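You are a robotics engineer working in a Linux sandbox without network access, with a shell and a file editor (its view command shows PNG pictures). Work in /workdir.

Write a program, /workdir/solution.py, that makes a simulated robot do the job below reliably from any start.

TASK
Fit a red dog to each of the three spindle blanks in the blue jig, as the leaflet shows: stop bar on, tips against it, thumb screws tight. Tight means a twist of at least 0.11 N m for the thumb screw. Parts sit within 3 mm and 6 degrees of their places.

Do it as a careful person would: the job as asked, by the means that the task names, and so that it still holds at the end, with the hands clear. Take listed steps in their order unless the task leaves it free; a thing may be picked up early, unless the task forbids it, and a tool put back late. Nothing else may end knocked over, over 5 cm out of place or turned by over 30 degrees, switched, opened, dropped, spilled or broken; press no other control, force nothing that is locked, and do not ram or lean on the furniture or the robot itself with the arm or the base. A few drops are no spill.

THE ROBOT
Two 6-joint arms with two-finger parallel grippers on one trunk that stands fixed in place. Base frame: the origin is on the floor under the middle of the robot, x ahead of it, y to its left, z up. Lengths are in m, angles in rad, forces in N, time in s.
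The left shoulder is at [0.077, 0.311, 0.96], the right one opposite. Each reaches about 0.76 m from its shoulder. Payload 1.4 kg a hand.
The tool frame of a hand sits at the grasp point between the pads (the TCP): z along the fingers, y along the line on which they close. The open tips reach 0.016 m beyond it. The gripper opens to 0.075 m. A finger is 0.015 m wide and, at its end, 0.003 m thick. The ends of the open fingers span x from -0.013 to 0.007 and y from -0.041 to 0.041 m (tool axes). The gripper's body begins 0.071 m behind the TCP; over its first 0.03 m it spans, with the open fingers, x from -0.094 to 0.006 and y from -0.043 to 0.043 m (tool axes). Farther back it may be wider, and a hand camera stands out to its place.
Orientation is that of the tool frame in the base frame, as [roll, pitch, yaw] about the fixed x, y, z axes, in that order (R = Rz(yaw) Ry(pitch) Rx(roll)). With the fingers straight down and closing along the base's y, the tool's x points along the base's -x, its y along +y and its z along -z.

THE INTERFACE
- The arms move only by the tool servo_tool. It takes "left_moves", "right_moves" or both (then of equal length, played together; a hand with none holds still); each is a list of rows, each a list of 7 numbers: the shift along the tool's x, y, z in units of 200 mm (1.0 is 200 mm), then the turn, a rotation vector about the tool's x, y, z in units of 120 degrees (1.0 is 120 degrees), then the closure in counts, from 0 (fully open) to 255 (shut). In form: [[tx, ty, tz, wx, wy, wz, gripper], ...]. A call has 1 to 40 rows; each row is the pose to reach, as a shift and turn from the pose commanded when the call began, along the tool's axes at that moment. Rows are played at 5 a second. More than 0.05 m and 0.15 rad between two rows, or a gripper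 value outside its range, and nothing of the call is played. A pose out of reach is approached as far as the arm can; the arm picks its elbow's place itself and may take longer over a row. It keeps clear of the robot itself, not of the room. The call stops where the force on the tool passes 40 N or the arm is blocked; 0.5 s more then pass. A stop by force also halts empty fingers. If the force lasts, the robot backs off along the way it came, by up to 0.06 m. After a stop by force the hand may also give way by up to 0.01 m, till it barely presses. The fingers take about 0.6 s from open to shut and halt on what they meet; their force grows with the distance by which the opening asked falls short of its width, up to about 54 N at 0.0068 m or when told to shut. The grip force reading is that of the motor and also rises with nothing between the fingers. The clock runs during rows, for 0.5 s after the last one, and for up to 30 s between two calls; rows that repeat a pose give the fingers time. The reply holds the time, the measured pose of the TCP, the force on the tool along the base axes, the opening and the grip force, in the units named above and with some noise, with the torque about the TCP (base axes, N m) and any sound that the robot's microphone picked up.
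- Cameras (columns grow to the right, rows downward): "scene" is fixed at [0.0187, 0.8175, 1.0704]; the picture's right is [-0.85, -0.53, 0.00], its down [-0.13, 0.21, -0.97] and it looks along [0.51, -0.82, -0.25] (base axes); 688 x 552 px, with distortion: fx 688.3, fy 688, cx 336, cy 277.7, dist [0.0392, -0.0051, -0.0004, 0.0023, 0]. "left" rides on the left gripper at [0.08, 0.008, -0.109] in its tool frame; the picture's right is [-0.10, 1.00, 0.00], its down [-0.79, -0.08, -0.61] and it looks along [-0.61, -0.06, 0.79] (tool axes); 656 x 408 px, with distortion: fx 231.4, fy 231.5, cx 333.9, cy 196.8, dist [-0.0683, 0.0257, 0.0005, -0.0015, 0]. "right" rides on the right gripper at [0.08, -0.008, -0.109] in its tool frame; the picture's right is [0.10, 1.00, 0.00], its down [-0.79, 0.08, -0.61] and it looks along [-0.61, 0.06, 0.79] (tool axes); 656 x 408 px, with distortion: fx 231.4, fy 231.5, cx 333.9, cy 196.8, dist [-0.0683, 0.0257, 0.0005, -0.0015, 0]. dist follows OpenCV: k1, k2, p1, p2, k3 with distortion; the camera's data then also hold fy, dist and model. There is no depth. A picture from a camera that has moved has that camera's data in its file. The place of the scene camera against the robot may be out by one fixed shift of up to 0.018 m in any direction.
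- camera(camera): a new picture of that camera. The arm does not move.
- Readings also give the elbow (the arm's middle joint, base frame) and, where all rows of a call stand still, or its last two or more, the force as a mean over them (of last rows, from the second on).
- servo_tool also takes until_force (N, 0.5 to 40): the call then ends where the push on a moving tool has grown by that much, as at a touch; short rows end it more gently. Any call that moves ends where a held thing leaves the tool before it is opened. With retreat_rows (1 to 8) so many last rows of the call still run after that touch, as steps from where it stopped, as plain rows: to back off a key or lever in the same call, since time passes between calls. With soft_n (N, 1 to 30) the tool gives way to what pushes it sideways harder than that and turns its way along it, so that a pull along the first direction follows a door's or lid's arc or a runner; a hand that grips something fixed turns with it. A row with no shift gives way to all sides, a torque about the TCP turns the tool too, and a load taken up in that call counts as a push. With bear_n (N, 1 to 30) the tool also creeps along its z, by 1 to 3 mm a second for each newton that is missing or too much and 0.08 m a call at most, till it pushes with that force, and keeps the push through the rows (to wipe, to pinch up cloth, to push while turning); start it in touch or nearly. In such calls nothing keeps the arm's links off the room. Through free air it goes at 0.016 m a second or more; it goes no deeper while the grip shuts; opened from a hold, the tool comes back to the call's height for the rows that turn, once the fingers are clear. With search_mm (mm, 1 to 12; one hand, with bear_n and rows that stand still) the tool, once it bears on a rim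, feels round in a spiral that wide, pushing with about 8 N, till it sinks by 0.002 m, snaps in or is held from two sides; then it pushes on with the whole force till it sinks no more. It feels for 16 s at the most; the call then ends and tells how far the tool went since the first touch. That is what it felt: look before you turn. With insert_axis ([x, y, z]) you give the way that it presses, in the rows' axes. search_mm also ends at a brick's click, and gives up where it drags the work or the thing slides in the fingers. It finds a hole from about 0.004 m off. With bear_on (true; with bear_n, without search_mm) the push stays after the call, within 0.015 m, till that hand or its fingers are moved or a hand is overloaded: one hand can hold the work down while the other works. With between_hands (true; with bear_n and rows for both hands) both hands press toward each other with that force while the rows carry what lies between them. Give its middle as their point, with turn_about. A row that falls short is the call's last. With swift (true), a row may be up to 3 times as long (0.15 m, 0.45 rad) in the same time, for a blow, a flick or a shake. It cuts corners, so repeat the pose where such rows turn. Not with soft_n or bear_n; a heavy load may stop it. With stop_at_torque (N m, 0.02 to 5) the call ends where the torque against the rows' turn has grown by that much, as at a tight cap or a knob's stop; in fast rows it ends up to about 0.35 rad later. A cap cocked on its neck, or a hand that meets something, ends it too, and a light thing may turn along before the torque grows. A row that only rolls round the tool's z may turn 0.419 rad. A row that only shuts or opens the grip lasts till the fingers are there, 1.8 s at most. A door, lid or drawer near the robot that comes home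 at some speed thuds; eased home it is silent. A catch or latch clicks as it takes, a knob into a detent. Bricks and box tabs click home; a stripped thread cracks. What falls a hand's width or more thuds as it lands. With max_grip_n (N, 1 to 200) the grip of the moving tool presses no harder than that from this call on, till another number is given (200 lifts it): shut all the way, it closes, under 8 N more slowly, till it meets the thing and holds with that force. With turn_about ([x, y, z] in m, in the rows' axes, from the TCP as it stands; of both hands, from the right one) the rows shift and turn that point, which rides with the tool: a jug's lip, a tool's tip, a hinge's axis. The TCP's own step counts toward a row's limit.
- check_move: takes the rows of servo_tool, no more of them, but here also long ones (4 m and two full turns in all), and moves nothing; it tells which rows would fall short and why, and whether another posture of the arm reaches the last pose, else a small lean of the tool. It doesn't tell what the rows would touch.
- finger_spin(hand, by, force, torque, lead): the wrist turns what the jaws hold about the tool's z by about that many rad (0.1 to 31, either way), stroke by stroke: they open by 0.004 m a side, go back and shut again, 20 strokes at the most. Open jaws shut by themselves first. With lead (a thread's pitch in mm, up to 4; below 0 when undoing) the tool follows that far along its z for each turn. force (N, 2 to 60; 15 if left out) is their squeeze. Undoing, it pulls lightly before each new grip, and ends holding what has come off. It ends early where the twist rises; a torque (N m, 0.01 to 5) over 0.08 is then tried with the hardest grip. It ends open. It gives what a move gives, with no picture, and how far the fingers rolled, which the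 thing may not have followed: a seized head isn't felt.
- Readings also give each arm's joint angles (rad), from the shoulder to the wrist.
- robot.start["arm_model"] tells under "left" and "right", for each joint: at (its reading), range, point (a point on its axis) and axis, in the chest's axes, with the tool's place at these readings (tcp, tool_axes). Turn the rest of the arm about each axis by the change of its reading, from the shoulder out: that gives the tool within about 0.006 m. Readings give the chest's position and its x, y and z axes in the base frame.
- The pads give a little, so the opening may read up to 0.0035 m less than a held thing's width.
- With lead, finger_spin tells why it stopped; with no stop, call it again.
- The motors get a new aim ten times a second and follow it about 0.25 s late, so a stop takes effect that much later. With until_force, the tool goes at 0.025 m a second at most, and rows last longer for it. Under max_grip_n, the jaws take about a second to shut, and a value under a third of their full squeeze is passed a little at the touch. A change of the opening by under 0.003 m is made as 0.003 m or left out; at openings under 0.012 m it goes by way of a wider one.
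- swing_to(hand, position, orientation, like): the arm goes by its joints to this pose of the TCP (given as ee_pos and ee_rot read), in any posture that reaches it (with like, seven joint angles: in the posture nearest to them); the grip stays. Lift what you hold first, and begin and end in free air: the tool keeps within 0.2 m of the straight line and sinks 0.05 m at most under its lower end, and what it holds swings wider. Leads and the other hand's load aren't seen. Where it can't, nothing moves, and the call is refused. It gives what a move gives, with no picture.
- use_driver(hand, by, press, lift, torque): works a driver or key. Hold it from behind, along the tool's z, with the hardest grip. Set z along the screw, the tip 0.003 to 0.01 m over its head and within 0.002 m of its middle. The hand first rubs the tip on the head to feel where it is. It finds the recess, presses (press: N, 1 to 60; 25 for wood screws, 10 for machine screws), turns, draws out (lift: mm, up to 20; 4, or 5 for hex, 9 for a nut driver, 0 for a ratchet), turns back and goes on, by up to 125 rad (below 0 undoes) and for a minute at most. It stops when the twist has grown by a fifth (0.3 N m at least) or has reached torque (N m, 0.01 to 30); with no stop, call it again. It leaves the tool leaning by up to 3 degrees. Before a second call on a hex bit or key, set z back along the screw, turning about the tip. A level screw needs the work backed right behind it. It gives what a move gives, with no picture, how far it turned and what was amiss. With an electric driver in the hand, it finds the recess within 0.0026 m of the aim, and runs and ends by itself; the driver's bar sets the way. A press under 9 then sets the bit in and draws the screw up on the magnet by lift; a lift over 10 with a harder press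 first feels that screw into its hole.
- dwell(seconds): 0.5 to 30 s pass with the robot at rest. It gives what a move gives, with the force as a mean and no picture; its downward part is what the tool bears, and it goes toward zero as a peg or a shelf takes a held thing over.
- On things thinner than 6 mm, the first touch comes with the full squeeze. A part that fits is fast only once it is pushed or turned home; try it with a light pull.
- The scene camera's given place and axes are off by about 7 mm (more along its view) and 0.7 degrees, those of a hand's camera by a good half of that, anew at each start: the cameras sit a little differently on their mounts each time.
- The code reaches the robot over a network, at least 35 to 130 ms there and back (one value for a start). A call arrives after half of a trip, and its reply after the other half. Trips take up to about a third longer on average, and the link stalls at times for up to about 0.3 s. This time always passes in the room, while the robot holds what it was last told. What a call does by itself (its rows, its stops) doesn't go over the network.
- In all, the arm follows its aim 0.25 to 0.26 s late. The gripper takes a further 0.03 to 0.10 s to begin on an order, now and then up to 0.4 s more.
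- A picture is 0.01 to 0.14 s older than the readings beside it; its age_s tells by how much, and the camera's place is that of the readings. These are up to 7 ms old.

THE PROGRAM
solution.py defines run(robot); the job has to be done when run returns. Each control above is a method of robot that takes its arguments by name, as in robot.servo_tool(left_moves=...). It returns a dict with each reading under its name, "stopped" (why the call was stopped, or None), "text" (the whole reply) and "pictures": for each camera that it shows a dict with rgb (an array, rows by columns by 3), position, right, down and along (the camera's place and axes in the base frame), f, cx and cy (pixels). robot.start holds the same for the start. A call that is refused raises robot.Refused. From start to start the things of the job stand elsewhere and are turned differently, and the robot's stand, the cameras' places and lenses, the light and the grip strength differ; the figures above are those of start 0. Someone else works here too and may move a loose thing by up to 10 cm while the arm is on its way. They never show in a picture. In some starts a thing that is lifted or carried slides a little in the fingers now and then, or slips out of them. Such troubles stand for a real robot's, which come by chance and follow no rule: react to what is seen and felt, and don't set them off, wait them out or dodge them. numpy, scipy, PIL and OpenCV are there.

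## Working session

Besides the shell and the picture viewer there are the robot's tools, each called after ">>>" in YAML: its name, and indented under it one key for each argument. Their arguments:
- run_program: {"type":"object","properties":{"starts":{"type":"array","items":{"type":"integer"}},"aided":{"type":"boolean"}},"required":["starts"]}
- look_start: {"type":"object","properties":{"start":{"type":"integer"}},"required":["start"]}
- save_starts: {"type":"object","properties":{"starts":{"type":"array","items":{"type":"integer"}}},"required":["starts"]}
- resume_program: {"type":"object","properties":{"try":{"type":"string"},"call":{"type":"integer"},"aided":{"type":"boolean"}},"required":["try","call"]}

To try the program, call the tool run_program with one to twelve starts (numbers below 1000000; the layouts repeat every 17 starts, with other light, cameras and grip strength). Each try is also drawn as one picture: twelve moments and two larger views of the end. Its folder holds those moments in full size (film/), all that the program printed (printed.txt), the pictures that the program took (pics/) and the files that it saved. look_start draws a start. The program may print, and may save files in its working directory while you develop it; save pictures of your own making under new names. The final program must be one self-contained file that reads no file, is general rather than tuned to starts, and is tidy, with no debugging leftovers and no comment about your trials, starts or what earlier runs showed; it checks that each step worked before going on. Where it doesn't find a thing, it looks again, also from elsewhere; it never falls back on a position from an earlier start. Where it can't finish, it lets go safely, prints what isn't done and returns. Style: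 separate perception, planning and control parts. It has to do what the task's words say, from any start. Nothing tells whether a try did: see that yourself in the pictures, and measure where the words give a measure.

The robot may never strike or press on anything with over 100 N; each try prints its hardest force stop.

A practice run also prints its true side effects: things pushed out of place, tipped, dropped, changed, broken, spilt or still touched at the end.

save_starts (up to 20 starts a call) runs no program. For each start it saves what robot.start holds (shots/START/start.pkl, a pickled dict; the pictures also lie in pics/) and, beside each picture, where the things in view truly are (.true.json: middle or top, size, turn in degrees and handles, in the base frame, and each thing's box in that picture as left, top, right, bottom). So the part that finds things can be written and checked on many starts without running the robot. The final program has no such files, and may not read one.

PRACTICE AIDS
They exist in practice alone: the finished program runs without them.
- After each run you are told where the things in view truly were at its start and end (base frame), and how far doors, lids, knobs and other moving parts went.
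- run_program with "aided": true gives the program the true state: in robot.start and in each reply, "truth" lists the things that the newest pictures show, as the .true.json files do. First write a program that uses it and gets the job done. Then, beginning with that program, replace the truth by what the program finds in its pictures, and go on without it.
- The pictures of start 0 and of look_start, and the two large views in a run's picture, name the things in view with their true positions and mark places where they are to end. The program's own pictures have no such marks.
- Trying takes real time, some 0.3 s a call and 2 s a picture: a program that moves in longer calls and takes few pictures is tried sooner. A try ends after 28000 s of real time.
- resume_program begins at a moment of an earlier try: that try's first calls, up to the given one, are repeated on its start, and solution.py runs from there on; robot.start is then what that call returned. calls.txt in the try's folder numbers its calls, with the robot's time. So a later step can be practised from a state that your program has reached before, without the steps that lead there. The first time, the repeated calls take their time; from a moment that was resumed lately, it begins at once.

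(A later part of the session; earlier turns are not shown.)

>>> run_program:
  starts: [34,35,37,38,39,40,43,36,50,41]
  aided: false

```text
start 34: the program ran to its end; ended at 2173 s after 1084 calls; force stops 1, the hardest at 40 N; side effects: none; picture: runs/036_start34/film.png
truly, at the start (base frame, m): stop bar middle [0.605, 0.275, 0.761], turned -4.0 degrees; carrier dog middle [0.54, 0.34, 0.784], turned -94.0 degrees; spindle blank middle [0.517, -0.192, 0.77], turned 147.0 degrees; carrier dog middle [0.535, 0.28, 0.784], turned -94.0 degrees; spindle blank middle [0.565, -0.206, 0.77], turned 73.0 degrees; carrier dog middle [0.531, 0.221, 0.784], turned -94.0 degrees; spindle blank middle [0.613, -0.22, 0.77], turned 0.0 degrees; thumb screw middle [0.421, 0.458, 0.751], turned 104.0 degrees; thumb screw middle [0.38, 0.369, 0.751], turned -44.0 degrees; thumb screw middle [0.383, 0.175, 0.751], turned -163.0 degrees; dog board middle [0.535, 0.28, 0.763], turned -94.0 degrees
truly, at the end (base frame, m): stop bar middle [0.54, 0.115, 0.795], turned 90.0 degrees; carrier dog middle [0.54, 0.088, 0.785], turned -93.0 degrees; spindle blank middle [0.595, 0.037, 0.798], turned 0.0 degrees; carrier dog middle [0.485, 0.088, 0.785], turned -91.0 degrees; spindle blank middle [0.54, 0.036, 0.798], turned 0.0 degrees; carrier dog middle [0.595, 0.088, 0.785], turned -93.0 degrees; spindle blank middle [0.485, 0.036, 0.798], turned -180.0 degrees; thumb screw middle [0.54, 0.088, 0.82], turned 53.0 degrees; thumb screw middle [0.485, 0.088, 0.82], turned -166.0 degrees; thumb screw middle [0.595, 0.088, 0.82], turned 101.0 degrees; dog board middle [0.535, 0.28, 0.763], turned -94.0 degrees
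middle thumb screw: the hand does not get to the screw
near thumb screw: the left arm was stopped (stopped in row 2 (left hand): the force on the tool passed its limit at 40 N (the readings are from after the stop); the commanded pose is now the measured one)
All three dogs are fitted and tight.

start 35: the program ran to its end; ended at 2264 s after 1175 calls; force stops 0; side effects: none; picture: runs/036_start35/film.png
truly, at the start (base frame, m): stop bar middle [0.644, 0.175, 0.761], turned -17.0 degrees; carrier dog middle [0.595, 0.252, 0.784], turned -107.0 degrees; spindle blank middle [0.484, -0.311, 0.77], turned 165.0 degrees; carrier dog middle [0.577, 0.195, 0.784], turned -107.0 degrees; spindle blank middle [0.534, -0.31, 0.77], turned 92.0 degrees; carrier dog middle [0.56, 0.137, 0.784], turned -107.0 degrees; spindle blank middle [0.584, -0.308, 0.77], turned 18.0 degrees; thumb screw middle [0.389, 0.202, 0.751], turned -142.0 degrees; thumb screw middle [0.422, 0.155, 0.751], turned -96.0 degrees; thumb screw middle [0.475, 0.193, 0.758], turned 72.0 degrees; blank board middle [0.534, -0.31, 0.755], turned -88.0 degrees; dog board middle [0.577, 0.195, 0.763], turned -107.0 degrees
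truly, at the end (base frame, m): stop bar middle [0.54, 0.014, 0.795], turned -90.0 degrees; carrier dog middle [0.595, -0.012, 0.785], turned -93.0 degrees; spindle blank middle [0.54, -0.064, 0.798], turned 0.0 degrees; carrier dog middle [0.54, -0.012, 0.785], turned -93.0 degrees; spindle blank middle [0.485, -0.064, 0.798], turned 180.0 degrees; carrier dog middle [0.485, -0.012, 0.785], turned -93.0 degrees; spindle blank middle [0.595, -0.064, 0.798], turned 0.0 degrees; thumb screw middle [0.54, -0.012, 0.82], turned -152.0 degrees; thumb screw middle [0.485, -0.012, 0.82], turned 64.0 degrees; thumb screw middle [0.595, -0.012, 0.82], turned -152.0 degrees; blank board middle [0.534, -0.31, 0.755], turned -88.0 degrees
middle dog: the dog does not find its hole
middle blank: the right arm was stopped (stopped in row 6 (right hand): the held thing left the tool; the commanded pose is now the measured one)
middle thumb screw: the left arm was stopped (stopped in row 7 (left hand): the held thing left the tool; the commanded pose is now the measured one)
All three dogs are fitted and tight.

start 37: the program ran to its end; ended at 2281 s after 1144 calls; force stops 1, the hardest at 40 N; side effects: none; picture: runs/036_start37/film.png
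truly, at the start (base frame, m): stop bar middle [0.566, 0.269, 0.761], turned 13.0 degrees; carrier dog middle [0.462, 0.309, 0.784], turned -87.0 degrees; spindle blank middle [0.507, -0.229, 0.77], turned 150.0 degrees; carrier dog middle [0.465, 0.249, 0.784], turned -87.0 degrees; spindle blank middle [0.555, -0.241, 0.77], turned 76.0 degrees; carrier dog middle [0.469, 0.189, 0.784], turned -87.0 degrees; spindle blank middle [0.604, -0.253, 0.77], turned 2.0 degrees; thumb screw middle [0.356, 0.444, 0.751], turned 87.0 degrees; thumb screw middle [0.42, 0.276, 0.758], turned 97.0 degrees; thumb screw middle [0.353, 0.123, 0.751], turned -100.0 degrees; dog board middle [0.465, 0.249, 0.763], turned -87.0 degrees; blank board middle [0.555, -0.241, 0.755], turned -104.0 degrees
truly, at the end (base frame, m): stop bar middle [0.54, 0.065, 0.795], turned 90.0 degrees; carrier dog middle [0.595, 0.038, 0.785], turned -93.0 degrees; spindle blank middle [0.595, -0.015, 0.798], turned 0.0 degrees; carrier dog middle [0.54, 0.038, 0.785], turned -93.0 degrees; spindle blank middle [0.54, -0.014, 0.798], turned 0.0 degrees; carrier dog middle [0.485, 0.038, 0.785], turned -93.0 degrees; spindle blank middle [0.485, -0.014, 0.798], turned -180.0 degrees; thumb screw middle [0.54, 0.038, 0.82], turned -77.0 degrees; thumb screw middle [0.595, 0.038, 0.82], turned 125.0 degrees; thumb screw middle [0.485, 0.038, 0.82], turned 143.0 degrees; dog board middle [0.465, 0.249, 0.763], turned -87.0 degrees; blank board middle [0.555, -0.241, 0.755], turned -104.0 degrees
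near blank: the right arm was stopped (stopped in row 7 (right hand): the held thing left the tool; the commanded pose is now the measured one)
middle thumb screw: the screw does not find its hole
middle thumb screw: the left arm was stopped (stopped in row 3 (left hand): the force on the tool passed its limit at 40 N (the readings are from after the stop); the commanded pose is now the measured one)
All three dogs are fitted and tight.

start 38: the program ran to its end; ended at 2067 s after 1090 calls; force stops 0; side effects: none; picture: runs/036_start38/film.png
truly, at the start (base frame, m): stop bar middle [0.65, 0.127, 0.761], turned 54.0 degrees; carrier dog middle [0.555, 0.177, 0.784], turned -89.0 degrees; spindle blank middle [0.451, -0.353, 0.77], turned 165.0 degrees; carrier dog middle [0.557, 0.117, 0.784], turned -89.0 degrees; spindle blank middle [0.501, -0.352, 0.77], turned 91.0 degrees; carrier dog middle [0.558, 0.057, 0.784], turned -89.0 degrees; spindle blank middle [0.551, -0.351, 0.77], turned 18.0 degrees; thumb screw middle [0.449, 0.158, 0.753], turned -127.0 degrees; thumb screw middle [0.386, 0.112, 0.751], turned -94.0 degrees; thumb screw middle [0.435, 0.046, 0.751], turned -143.0 degrees; blank board middle [0.501, -0.352, 0.755], turned -89.0 degrees; dog board middle [0.557, 0.117, 0.763], turned -89.0 degrees
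truly, at the end (base frame, m): stop bar middle [0.54, -0.036, 0.795], turned 91.0 degrees; carrier dog middle [0.595, -0.062, 0.785], turned -93.0 degrees; spindle blank middle [0.595, -0.113, 0.798], turned 0.0 degrees; carrier dog middle [0.54, -0.062, 0.785], turned -93.0 degrees; spindle blank middle [0.54, -0.114, 0.798], turned 0.0 degrees; carrier dog middle [0.485, -0.062, 0.785], turned -93.0 degrees; spindle blank middle [0.485, -0.115, 0.798], turned 0.0 degrees; thumb screw middle [0.54, -0.062, 0.82], turned -107.0 degrees; thumb screw middle [0.485, -0.062, 0.82], turned 123.0 degrees; thumb screw middle [0.595, -0.062, 0.82], turned -110.0 degrees; blank board middle [0.501, -0.352, 0.755], turned -89.0 degrees
middle thumb screw: the screw does not find its hole
middle thumb screw: the screw does not find its hole
All three dogs are fitted and tight.

start 39: the program ran to its end; ended at 2162 s after 1074 calls; force stops 0; side effects: none; picture: runs/036_start39/film.png
truly, at the start (base frame, m): stop bar middle [0.603, 0.409, 0.761], turned 136.0 degrees; carrier dog middle [0.504, 0.425, 0.784], turned -84.0 degrees; spindle blank middle [0.491, -0.169, 0.77], turned 168.0 degrees; carrier dog middle [0.51, 0.366, 0.784], turned -84.0 degrees; spindle blank middle [0.541, -0.165, 0.77], turned 94.0 degrees; carrier dog middle [0.516, 0.306, 0.784], turned -84.0 degrees; spindle blank middle [0.591, -0.161, 0.77], turned 21.0 degrees; thumb screw middle [0.324, 0.468, 0.751], turned 157.0 degrees; thumb screw middle [0.403, 0.38, 0.753], turned -124.0 degrees; thumb screw middle [0.485, 0.204, 0.751], turned -44.0 degrees; dog board middle [0.51, 0.366, 0.763], turned -84.0 degrees; blank board middle [0.541, -0.165, 0.755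], turned -86.0 degrees
truly, at the end (base frame, m): stop bar middle [0.54, 0.164, 0.795], turned 90.0 degrees; carrier dog middle [0.595, 0.138, 0.785], turned -93.0 degrees; spindle blank middle [0.485, 0.086, 0.798], turned 0.0 degrees; carrier dog middle [0.54, 0.138, 0.785], turned -93.0 degrees; spindle blank middle [0.595, 0.086, 0.798], turned 0.0 degrees; carrier dog middle [0.485, 0.138, 0.785], turned -93.0 degrees; spindle blank middle [0.54, 0.085, 0.798], turned 0.0 degrees; thumb screw middle [0.54, 0.138, 0.82], turned 155.0 degrees; thumb screw middle [0.595, 0.138, 0.82], turned -96.0 degrees; thumb screw middle [0.485, 0.138, 0.82], turned 126.0 degrees; dog board middle [0.51, 0.365, 0.763], turned -84.0 degrees
far thumb screw: the left arm was stopped (stopped in row 4 (left hand): the held thing left the tool; the commanded pose is now the measured one)
All three dogs are fitted and tight.

start 40: the program ran to its end; ended at 2220 s after 1123 calls; force stops 0; side effects: none; picture: runs/036_start40/film.png
truly, at the start (base frame, m): stop bar middle [0.65, 0.253, 0.761], turned 9.0 degrees; carrier dog middle [0.572, 0.302, 0.784], turned -81.0 degrees; spindle blank middle [0.468, -0.207, 0.77], turned 154.0 degrees; carrier dog middle [0.581, 0.243, 0.784], turned -81.0 degrees; spindle blank middle [0.517, -0.215, 0.77], turned 80.0 degrees; carrier dog middle [0.59, 0.183, 0.784], turned -81.0 degrees; spindle blank middle [0.567, -0.224, 0.77], turned 7.0 degrees; thumb screw middle [0.407, 0.318, 0.751], turned -103.0 degrees; thumb screw middle [0.482, 0.248, 0.758], turned -80.0 degrees; thumb screw middle [0.374, 0.18, 0.751], turned 48.0 degrees; blank board middle [0.517, -0.215, 0.755], turned -100.0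 degrees; dog board middle [0.581, 0.243, 0.763], turned -81.0 degrees
truly, at the end (base frame, m): stop bar middle [0.54, 0.064, 0.795], turned 90.0 degrees; carrier dog middle [0.595, 0.038, 0.785], turned -93.0 degrees; spindle blank middle [0.595, -0.015, 0.798], turned 180.0 degrees; carrier dog middle [0.54, 0.038, 0.785], turned -93.0 degrees; spindle blank middle [0.54, -0.014, 0.798], turned 0.0 degrees; carrier dog middle [0.485, 0.038, 0.785], turned -93.0 degrees; spindle blank middle [0.485, -0.014, 0.798], turned 180.0 degrees; thumb screw middle [0.54, 0.038, 0.82], turned 95.0 degrees; thumb screw middle [0.595, 0.038, 0.82], turned 178.0 degrees; thumb screw middle [0.485, 0.038, 0.82], turned 87.0 degrees; blank board middle [0.517, -0.215, 0.755], turned -100.0 degrees; dog board middle [0.582, 0.243, 0.763], turned -82.0 degrees
middle dog: the left arm was stopped (stopped in row 9 (left hand): the held thing left the tool; the commanded pose is now the measured one)
middle dog: the jaws did not meet the dog as planned
near blank: the blank is not where it was
near blank: the blank is not where it was
near blank: the blank is not where it was
near blank: the blank is not where it was
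near blank: the blank is not where it was
All three dogs are fitted and tight.

start 43: the program ran to its end; ended at 2212 s after 1098 calls; force stops 0; side effects: none; picture: runs/036_start43/film.png
truly, at the start (base frame, m): stop bar middle [0.643, 0.318, 0.761], turned 0.0 degrees; carrier dog middle [0.574, 0.379, 0.784], turned -90.0 degrees; spindle blank middle [0.481, -0.14, 0.77], turned 147.0 degrees; carrier dog middle [0.573, 0.319, 0.784], turned -90.0 degrees; spindle blank middle [0.529, -0.154, 0.77], turned 74.0 degrees; carrier dog middle [0.573, 0.259, 0.784], turned -90.0 degrees; spindle blank middle [0.577, -0.168, 0.77], turned 0.0 degrees; thumb screw middle [0.501, 0.469, 0.751], turned 80.0 degrees; thumb screw middle [0.409, 0.325, 0.751], turned 142.0 degrees; thumb screw middle [0.409, 0.239, 0.751], turned 8.0 degrees; dog board middle [0.573, 0.319, 0.763], turned -90.0 degrees
truly, at the end (base frame, m): stop bar middle [0.54, 0.164, 0.795], turned -91.0 degrees; carrier dog middle [0.54, 0.138, 0.785], turned -93.0 degrees; spindle blank middle [0.595, 0.086, 0.798], turned 0.0 degrees; carrier dog middle [0.485, 0.138, 0.785], turned -93.0 degrees; spindle blank middle [0.54, 0.086, 0.798], turned 0.0 degrees; carrier dog middle [0.595, 0.138, 0.785], turned -93.0 degrees; spindle blank middle [0.485, 0.087, 0.798], turned 180.0 degrees; thumb screw middle [0.54, 0.138, 0.82], turned 73.0 degrees; thumb screw middle [0.595, 0.138, 0.82], turned 55.0 degrees; thumb screw middle [0.485, 0.138, 0.82], turned -174.0 degrees; dog board middle [0.573, 0.319, 0.763], turned -90.0 degrees
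far thumb screw: the left arm was stopped (stopped in row 4 (left hand): the held thing left the tool; the commanded pose is now the measured one)
middle thumb screw: the screw does not find its hole
middle thumb screw: the hand does not get to the screw
All three dogs are fitted and tight.

start 36: the program ran to its end; ended at 2233 s after 1142 calls; force stops 0; side effects: none; picture: runs/036_start36/film.png
truly, at the start (base frame, m): stop bar middle [0.682, 0.193, 0.759], turned -97.0 degrees; carrier dog middle [0.552, 0.214, 0.784], turned -83.0 degrees; spindle blank middle [0.427, -0.308, 0.77], turned 152.0 degrees; carrier dog middle [0.559, 0.155, 0.784], turned -83.0 degrees; spindle blank middle [0.476, -0.318, 0.77], turned 78.0 degrees; carrier dog middle [0.567, 0.095, 0.784], turned -83.0 degrees; spindle blank middle [0.525, -0.328, 0.77], turned 5.0 degrees; thumb screw middle [0.4, 0.182, 0.751], turned -142.0 degrees; thumb screw middle [0.525, 0.113, 0.758], turned 98.0 degrees; thumb screw middle [0.484, 0.006, 0.757], turned 77.0 degrees; blank board middle [0.476, -0.318, 0.755], turned -102.0 degrees; dog board middle [0.559, 0.155, 0.763], turned -83.0 degrees
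truly, at the end (base frame, m): stop bar middle [0.54, -0.036, 0.795], turned -90.0 degrees; carrier dog middle [0.595, -0.062, 0.785], turned -93.0 degrees; spindle blank middle [0.54, -0.114, 0.798], turned 0.0 degrees; carrier dog middle [0.54, -0.062, 0.785], turned -93.0 degrees; spindle blank middle [0.485, -0.114, 0.798], turned 0.0 degrees; carrier dog middle [0.485, -0.062, 0.785], turned -93.0 degrees; spindle blank middle [0.595, -0.114, 0.798], turned 0.0 degrees; thumb screw middle [0.595, -0.062, 0.82], turned 154.0 degrees; thumb screw middle [0.54, -0.062, 0.82], turned 123.0 degrees; thumb screw middle [0.485, -0.062, 0.82], turned 39.0 degrees; blank board middle [0.476, -0.318, 0.755], turned -102.0 degrees
near thumb screw: the left arm was stopped (stopped in row 24 (left hand): the held thing left the tool; the commanded pose is now the measured one)
All three dogs are fitted and tight.

start 50: the program ran to its end; ended at 2163 s after 1092 calls; force stops 0; side effects: none; picture: runs/036_start50/film.png
truly, at the start (base frame, m): stop bar middle [0.542, 0.265, 0.748], turned 35.0 degrees; carrier dog middle [0.376, 0.274, 0.784], turned -58.0 degrees; spindle blank middle [0.444, -0.21, 0.77], turned 164.0 degrees; carrier dog middle [0.407, 0.223, 0.784], turned -58.0 degrees; spindle blank middle [0.494, -0.21, 0.77], turned 90.0 degrees; carrier dog middle [0.439, 0.172, 0.784], turned -58.0 degrees; spindle blank middle [0.544, -0.21, 0.77], turned 16.0 degrees; thumb screw middle [0.264, 0.221, 0.751], turned 150.0 degrees; thumb screw middle [0.38, 0.197, 0.761], turned 17.0 degrees; thumb screw middle [0.348, 0.049, 0.751], turned 67.0 degrees; blank board middle [0.494, -0.21, 0.755], turned -90.0 degrees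; dog board middle [0.407, 0.223, 0.763], turned -58.0 degrees
truly, at the end (base frame, m): stop bar middle [0.54, 0.064, 0.795], turned -90.0 degrees; carrier dog middle [0.485, 0.038, 0.785], turned -93.0 degrees; spindle blank middle [0.485, -0.014, 0.798], turned 0.0 degrees; carrier dog middle [0.595, 0.038, 0.785], turned -93.0 degrees; spindle blank middle [0.595, -0.014, 0.798], turned 0.0 degrees; carrier dog middle [0.54, 0.038, 0.785], turned -93.0 degrees; spindle blank middle [0.54, -0.014, 0.798], turned -180.0 degrees; thumb screw middle [0.54, 0.038, 0.82], turned 54.0 degrees; thumb screw middle [0.595, 0.038, 0.82], turned 105.0 degrees; thumb screw middle [0.485, 0.038, 0.82], turned 62.0 degrees; dog board middle [0.407, 0.224, 0.763], turned -58.0 degrees; blank board middle [0.493, -0.21, 0.755], turned -90.0 degrees
middle blank: the right arm was stopped (stopped in row 4 (right hand): the held thing left the tool; the commanded pose is now the measured one)
middle thumb screw: the left arm was stopped (out of reach)
middle thumb screw: the left arm was stopped (stopped in row 3 (left hand): the held thing left the tool; the commanded pose is now the measured one)
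All three dogs are fitted and tight.

start 41: the program ran to its end; ended at 612 s after 235 calls; force stops 0; side effects: none; picture: runs/036_start41/film.png
truly, at the start (base frame, m): stop bar middle [0.705, 0.263, 0.751], turned 178.0 degrees; carrier dog middle [0.515, 0.311, 0.784], turned -81.0 degrees; spindle blank middle [0.528, -0.232, 0.77], turned 145.0 degrees; carrier dog middle [0.525, 0.252, 0.784], turned -81.0 degrees; spindle blank middle [0.575, -0.249, 0.77], turned 71.0 degrees; carrier dog middle [0.534, 0.192, 0.784], turned -81.0 degrees; spindle blank middle [0.623, -0.265, 0.77], turned -3.0 degrees; thumb screw middle [0.388, 0.303, 0.757], turned -177.0 degrees; thumb screw middle [0.481, 0.289, 0.758], turned 80.0 degrees; thumb screw middle [0.434, 0.118, 0.751], turned -116.0 degrees; dog board middle [0.525, 0.252, 0.763], turned -81.0 degrees; blank board middle [0.575, -0.249, 0.755], turned -109.0 degrees
truly, at the end (base frame, m): stop bar middle [0.778, 0.32, 0.748], turned -10.0 degrees; carrier dog middle [0.515, 0.311, 0.784], turned -81.0 degrees; spindle blank middle [0.528, -0.232, 0.77], turned 145.0 degrees; carrier dog middle [0.525, 0.252, 0.784], turned -81.0 degrees; spindle blank middle [0.575, -0.249, 0.77], turned 71.0 degrees; carrier dog middle [0.534, 0.192, 0.784], turned -81.0 degrees; spindle blank middle [0.623, -0.265, 0.77], turned -3.0 degrees; thumb screw middle [0.388, 0.303, 0.757], turned -177.0 degrees; thumb screw middle [0.481, 0.289, 0.758], turned 80.0 degrees; thumb screw middle [0.434, 0.118, 0.751], turned -116.0 degrees; dog board middle [0.525, 0.252, 0.763], turned -81.0 degrees
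stop bar: the jaws did not meet the bar as planned
stop bar: there is no way to grip the bar
stop bar: there is no way to grip the bar
stop bar: there is no way to grip the bar
stop bar: there is no way to grip the bar
stop bar: there is no way to grip the bar
stop bar: there is no way to grip the bar
stop bar: there is no way to grip the bar
stop bar: there is no way to grip the bar
stop bar: there is no way to grip the bar
stop bar: there is no way to grip the bar
stop bar: there is no way to grip the bar
stop bar: there is no way to grip the bar
stop bar: there is no way to grip the bar
stop bar: there is no way to grip the bar
Not done: stop bar, far dog, middle dog, near dog, far blank, middle blank, near blank, far tip, far thumb screw, middle tip, middle thumb screw, near tip, near thumb screw
```

```bash
cd /workdir && ls runs/036_start41 runs/036_start41/pics | head -80 && cat runs/036_start41/printed.txt && sed -n 1,80p runs/036_start41/calls.txt | cut -c1-200
```

```text
runs/036_start41:
calls.txt
film
film.png
pics
printed.txt
solution.py

runs/036_start41/pics:
000_left.json
000_left.png
000_right.json
000_right.png
000_scene.json
000_scene.png
006_left.json
006_left.png
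011_left.json
011_left.png
016_left.json
016_left.png
020_left.json
020_left.png
024_left.json
024_left.png
028_left.json
028_left.png
032_left.json
032_left.png
035_left.json
035_left.png
039_left.json
039_left.png
046_right.json
046_right.png
052_right.json
052_right.png
057_right.json
057_right.png
061_right.json
061_right.png
065_right.json
065_right.png
069_right.json
069_right.png
072_right.json
072_right.png
076_right.json
076_right.png
079_right.json
079_right.png
086_left.json
086_left.png
090_left.json
090_left.png
094_left.json
094_left.png
096_left.json
096_left.png
122_left.json
122_left.png
125_left.json
125_left.png
133_left.json
133_left.png
137_left.json
137_left.png
145_left.json
145_left.png
148_left.json
148_left.png
156_left.json
156_left.png
160_left.json
160_left.png
168_left.json
168_left.png
171_left.json
171_left.png
179_left.json
stop bar: the jaws did not meet the bar as planned
stop bar: there is no way to grip the bar
stop bar: there is no way to grip the bar
stop bar: there is no way to grip the bar
stop bar: there is no way to grip the bar
stop bar: there is no way to grip the bar
stop bar: there is no way to grip the bar
stop bar: there is no way to grip the bar
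stop bar: there is no way to grip the bar
stop bar: there is no way to grip the bar
stop bar: there is no way to grip the bar
stop bar: there is no way to grip the bar
stop bar: there is no way to grip the bar
stop bar: there is no way to grip the bar
stop bar: there is no way to grip the bar
Not done: stop bar, far dog, middle dog, near dog, far blank, middle blank, near blank, far tip, far thumb screw, middle tip, middle thumb screw, near tip, near thumb screw
1 2.0 s servo_tool
2 3.0 s swing_to
3 5.9 s servo_tool
4 6.7 s servo_tool
5 6.8 s camera
6 8.3 s servo_tool
7 12.3 s servo_tool
8 13.1 s servo_tool
9 13.2 s camera
10 14.8 s servo_tool
11 19.2 s servo_tool
12 19.9 s servo_tool
13 20.0 s camera
14 32.5 s servo_tool
15 33.2 s servo_tool
16 33.3 s camera
17 45.9 s servo_tool
18 46.6 s servo_tool
19 46.7 s camera
20 55.7 s servo_tool
21 56.4 s servo_tool
22 56.5 s camera
23 60.2 s servo_tool
24 60.9 s servo_tool
25 61.0 s camera
26 64.1 s servo_tool
27 64.9 s servo_tool
28 65.0 s camera
29 68.5 s servo_tool
30 69.3 s servo_tool
31 69.4 s camera
32 73.3 s servo_tool
33 75.3 s servo_tool
34 76.2 s swing_to
35 78.2 s servo_tool
36 79.0 s servo_tool
37 79.0 s camera
38 80.6 s servo_tool
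39 86.3 s servo_tool
40 87.0 s servo_tool
41 87.1 s camera
42 88.7 s servo_tool
43 91.9 s servo_tool
44 92.7 s servo_tool
45 92.7 s camera
46 101.5 s servo_tool
47 102.2 s servo_tool
48 102.3 s camera
49 108.8 s servo_tool
50 109.6 s servo_tool
51 109.7 s camera
52 115.0 s servo_tool
53 115.8 s servo_tool
54 115.8 s camera
55 119.2 s servo_tool
56 120.0 s servo_tool
57 120.0 s camera
58 123.8 s servo_tool
59 124.6 s servo_tool
60 124.6 s camera
61 128.5 s servo_tool
62 129.3 s servo_tool
63 129.4 s camera
64 134.3 s servo_tool
65 165.7 s servo_tool
66 171.0 s servo_tool
67 171.8 s servo_tool
68 171.8 s camera
69 175.6 s servo_tool
70 176.4 s servo_tool
71 176.5 s camera
72 192.7 s servo_tool
73 194.1 s servo_tool
74 194.2 s camera
75 195.6 s servo_tool
76 195.6 s camera
77 197.0 s servo_tool
78 198.0 s servo_tool
79 199.0 s servo_tool
80 199.9 s servo_tool
```

View /workdir/runs/036_start41/film.png

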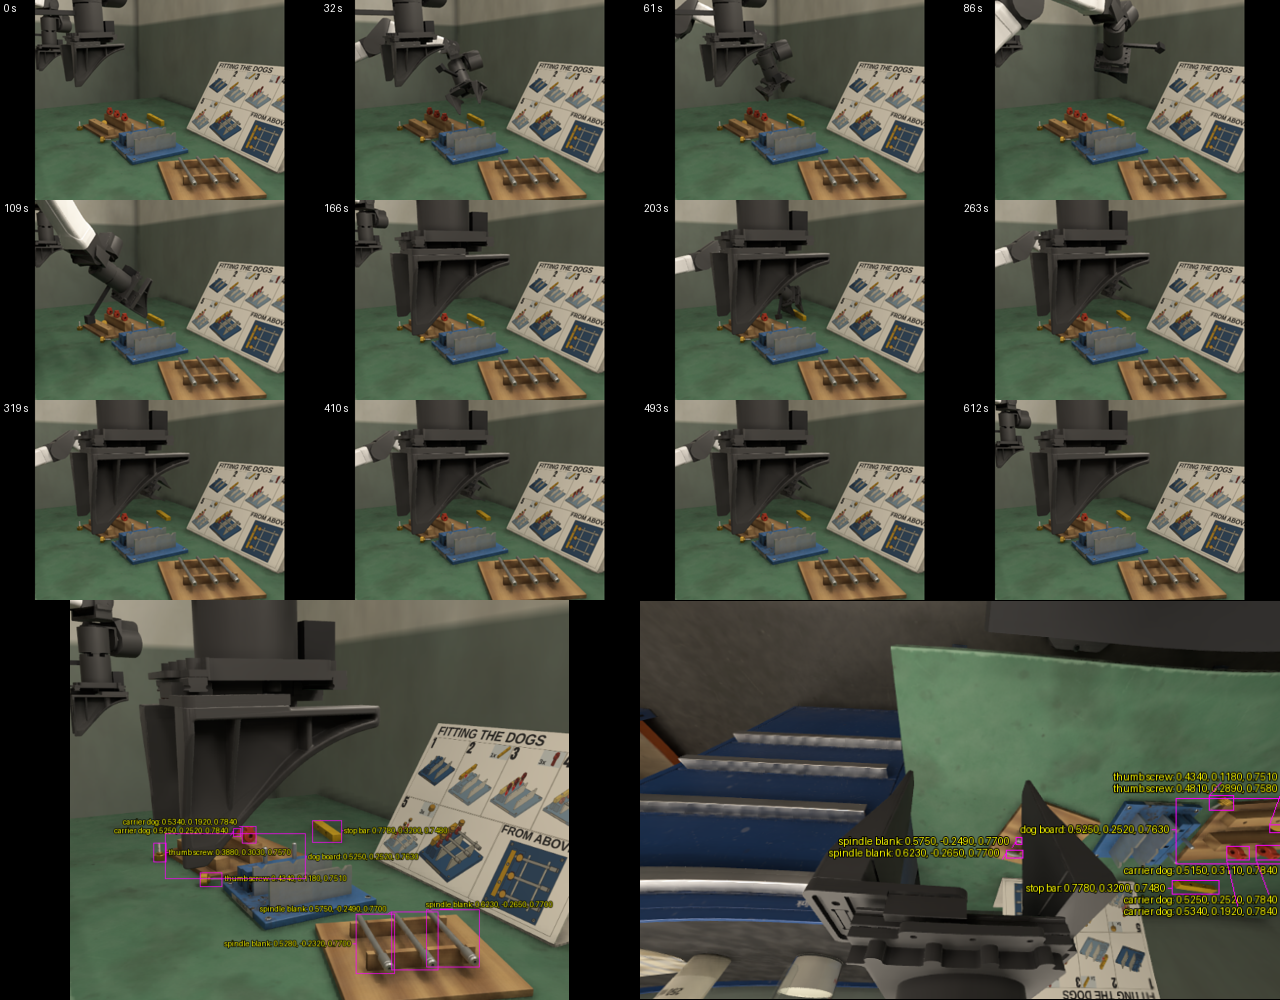

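```bash
cd /workdir && sed -n 76,120p runs/036_start41/calls.txt | cut -c1-200; ls runs/036_start41/film; python3 - <<'E'
import cv2,numpy as np
fs=['086','090','094','096','122','125']
ims=[cv2.imread(f'runs/036_start41/pics/{f}_left.png') for f in fs]
for f,i in zip(fs,ims): cv2.putText(i,f,(5,20),0,0.7,(0,255,255),2)
cv2.imwrite('/tmp/a.png',np.vstack([np.hstack(ims[i:i+2]) for i in (0,2,4)]))
E
```

```text
76 195.6 s camera
77 197.0 s servo_tool
78 198.0 s servo_tool
79 199.0 s servo_tool
80 199.9 s servo_tool
81 201.1 s servo_tool
82 202.1 s servo_tool
83 203.2 s servo_tool
84 204.3 s servo_tool
85 205.3 s servo_tool
86 206.3 s servo_tool
87 207.2 s servo_tool
88 208.2 s servo_tool
89 209.8 s servo_tool
90 211.4 s servo_tool
91 212.1 s swing_to
92 214.1 s servo_tool
93 216.1 s servo_tool
94 220.0 s servo_tool
95 220.8 s swing_to
96 222.1 s servo_tool
97 227.6 s servo_tool
98 228.4 s servo_tool
99 228.5 s camera
100 233.1 s servo_tool
101 233.8 s servo_tool
102 233.9 s camera
103 248.3 s swing_to
104 252.2 s servo_tool
105 252.9 s swing_to
106 254.1 s servo_tool
107 259.2 s servo_tool
108 260.0 s servo_tool
109 260.0 s camera
110 263.5 s servo_tool
111 264.2 s servo_tool
112 264.3 s camera
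113 275.2 s swing_to
114 279.6 s servo_tool
115 280.4 s swing_to
116 281.6 s servo_tool
117 286.6 s servo_tool
118 287.4 s servo_tool
119 287.5 s camera
120 290.9 s servo_tool
00_0s.png
01_32s.png
02_61s.png
03_86s.png
04_109s.png
05_166s.png
06_203s.png
07_263s.png
08_319s.png
09_410s.png
10_493s.png
11_612s.png
```

View /tmp/a.png

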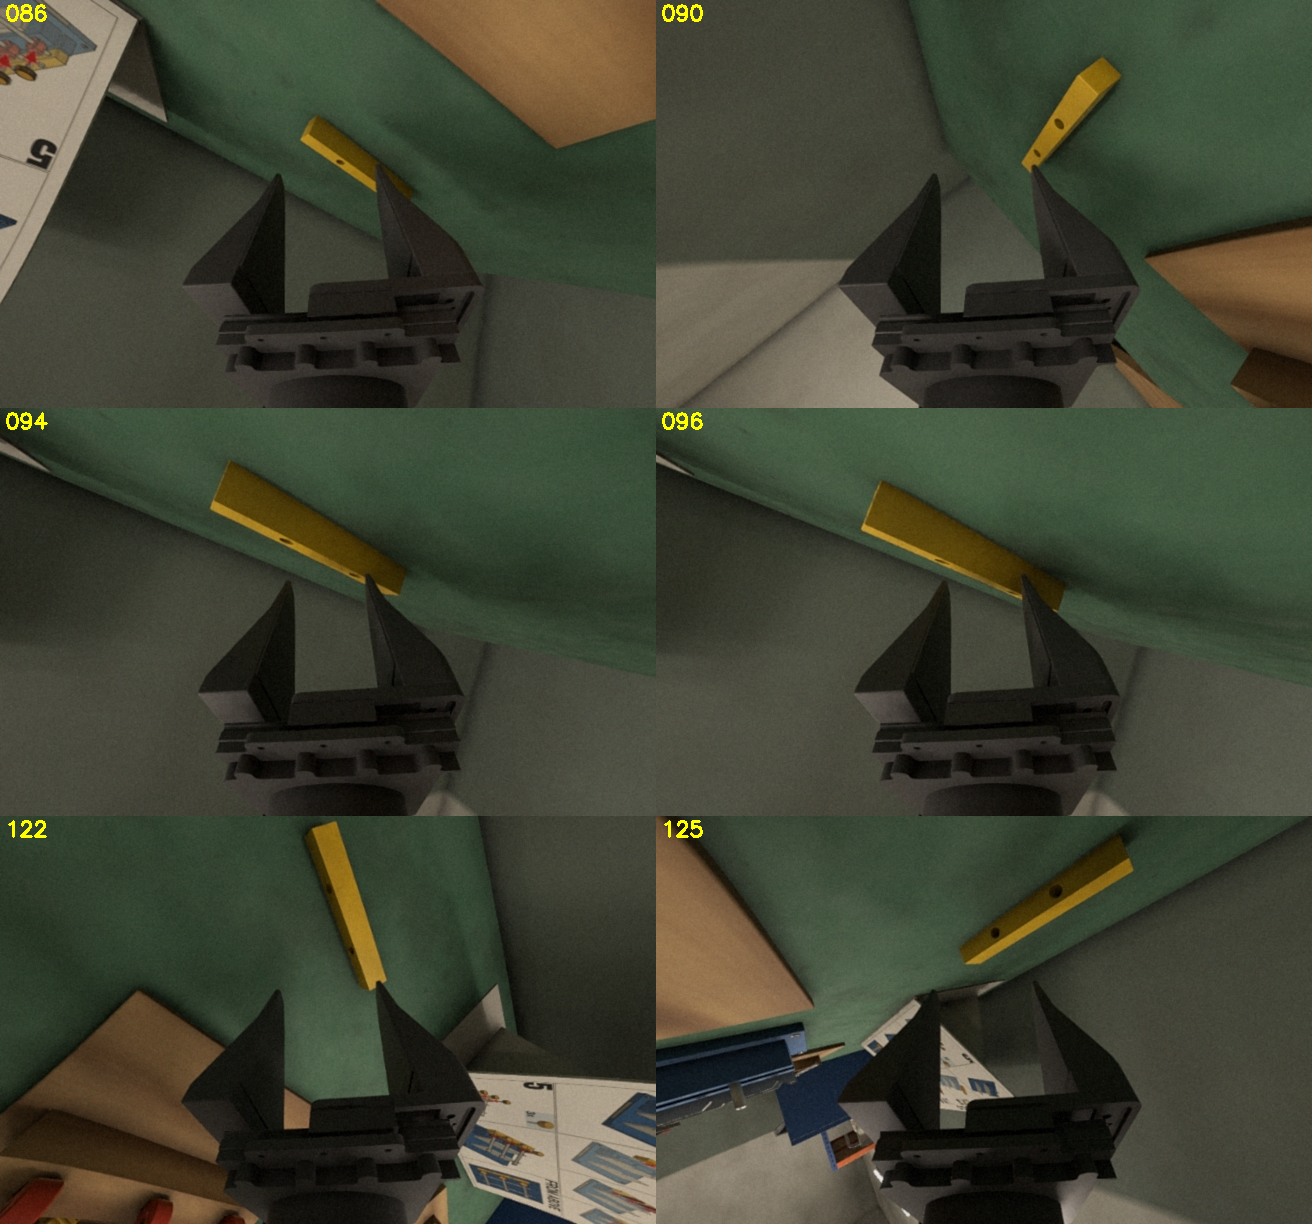

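```bash
cd /workdir && wc -l src/* && grep -n "^def \|^class \|^    def " solution.py | wc -l && grep -n "^def \|^class " solution.py | cut -c1-130
```

```text
    37 src/00_head.py
   154 src/10_geometry.py
   422 src/20_models.py
   310 src/30_vision.py
   123 src/35_calibration.py
   448 src/40_scene.py
   131 src/50_paths.py
   443 src/55_grips.py
   202 src/60_control.py
   135 src/70_cell.py
   204 src/75_handling.py
   209 src/80_fitting.py
   154 src/90_job.py
  2972 total
286
36:class Setback(Exception):
44:def unit(v):
49:def across(axis):
55:def shift(vector):
63:def turn(axis, angle=1.0):
72:def carry(pose, points):
77:def carry_all(poses, points):
82:def nudge(pose, twist):
89:def swivel(pose, point, spin):
94:def twist_between(start, end):
101:def angle_between(a, b):
105:def heading(vector):
110:def grid(*axes):
128:def mirror(side):
132:class Chain:
200:class Shape:
363:def draw_jig():
383:def draw_dog_board(stocked):
397:def draw_blank_board(stocked):
411:def draw_leaflet():
420:def draw_bar():
429:def draw_dog():
449:def draw_blank():
461:def draw_screw():
471:def draw_furniture():
480:def draw_worktop():
487:def draw_unknown():
501:def draw_finger(sign):
519:def draw_hand():
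530:def draw_camera():
538:def draw_link(*points):
564:class Thing:
587:def hand_things(pose, gap):
594:def arm_things(chain, joints, gap):
604:def skin_of(things):
609:def distances(points, things, limit):
624:def stiffness(turns, shifts):
636:def disc(radius):
640:def colour_mask(image, name):
654:class Shot:
781:def unhidden(eye, points, things, owner=None):
795:def outline(shot, view, thing, blockers, crop=True):
807:def uncrowded(pixels, normals, strokes):
822:class Fit:
830:def edge_evidence(shot, view, thing, blockers, reach):
851:def align(shots, things, weights, scenery=(), reaches=(5, 3, 2, 2), shot_weights=None):
892:def painted_points(shot, thing, blockers):
901:def colour_match(shots, thing, scenery):
913:def rate_guesses(shots, thing, offsets, scenery, slack):
936:def picture_pose(picture):
944:def read_pose(reply, side):
963:class Calibration:
1003:class Sighting:
1011:def root(*weights):
1016:def calibrate(calibrations):
1062:class Kind:
1077:class Measure:
1104:def on_level(shot, pixel, height):
1110:def in_work_area(point):
1114:def best_few(guesses, count, distance, angle):
1126:def try_poses(shots, kind, poses, offsets, scenery, slack):
1135:def slid(offsets, thing, slides):
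1140:def likeliest(fits, expected):
1150:def free_notches(things):
1158:class Scene:
1510:def resample(chain, waypoints, stride, swing):
1523:def straight(start, end):
1530:def rest_joints(chain):
1535:class Mover:
1594:def viewpoints(mover, mount, here, probes, reach, eyes=(), margin=0.03):
1639:class Grips:
1647:def grips_around(*spots, is_round=False):
1692:def hand_samples():
1712:def hand_rooms(tools, gaps, obstacles):
1720:def way_out(tools):
1726:def posture_costs(chain, tools):
1739:def roomiest(paths, gaps, costs, obstacles, needed=LEAST_ROOM):
1758:def with_ways_out(tools):
1764:class Options:
1777:class Pickups(Options):
1815:class Place:
1846:class Deliveries(Options):
1868:class Transfer:
1878:def best_transfer(pickups, deliveries, limit=np.inf):
1905:def free_spots(chain, part, obstacles):
1918:def on_table(kind, spot, attitude):
1924:def rests(chain, part, obstacles):
1933:def staging_places(chains, part, deliveries, obstacles, limit=np.inf):
1946:def upright_releases(chain, load, obstacles):
1955:def plan_transfer(chains, part, place, obstacles, tried):
1978:def lowering(pose, *heights):
1983:def bar_place(jig):
1989:def dog_place(jig, slot):
1995:def blank_pose(jig, slot, short):
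2001:def blank_place(jig, slot):
2012:def plan_push(chain, home, obstacles):
2032:def screw_pose(dog, depth):
2037:def screw_depth(dog, pose):
2042:def screw_place(dog):
2058:def plan_strokes(chain, dog, obstacles):
2091:class Link:
2104:class Arm:
2287:def patch(middle, half=0.08, height=0.05):
2292:class Cell:
2435:def probes_on(part):
2441:class Handler(Cell):
2637:def raised(pose, height):
2642:class Fitter(Handler):
2835:class Job(Fitter):
2967:def run(robot):
```

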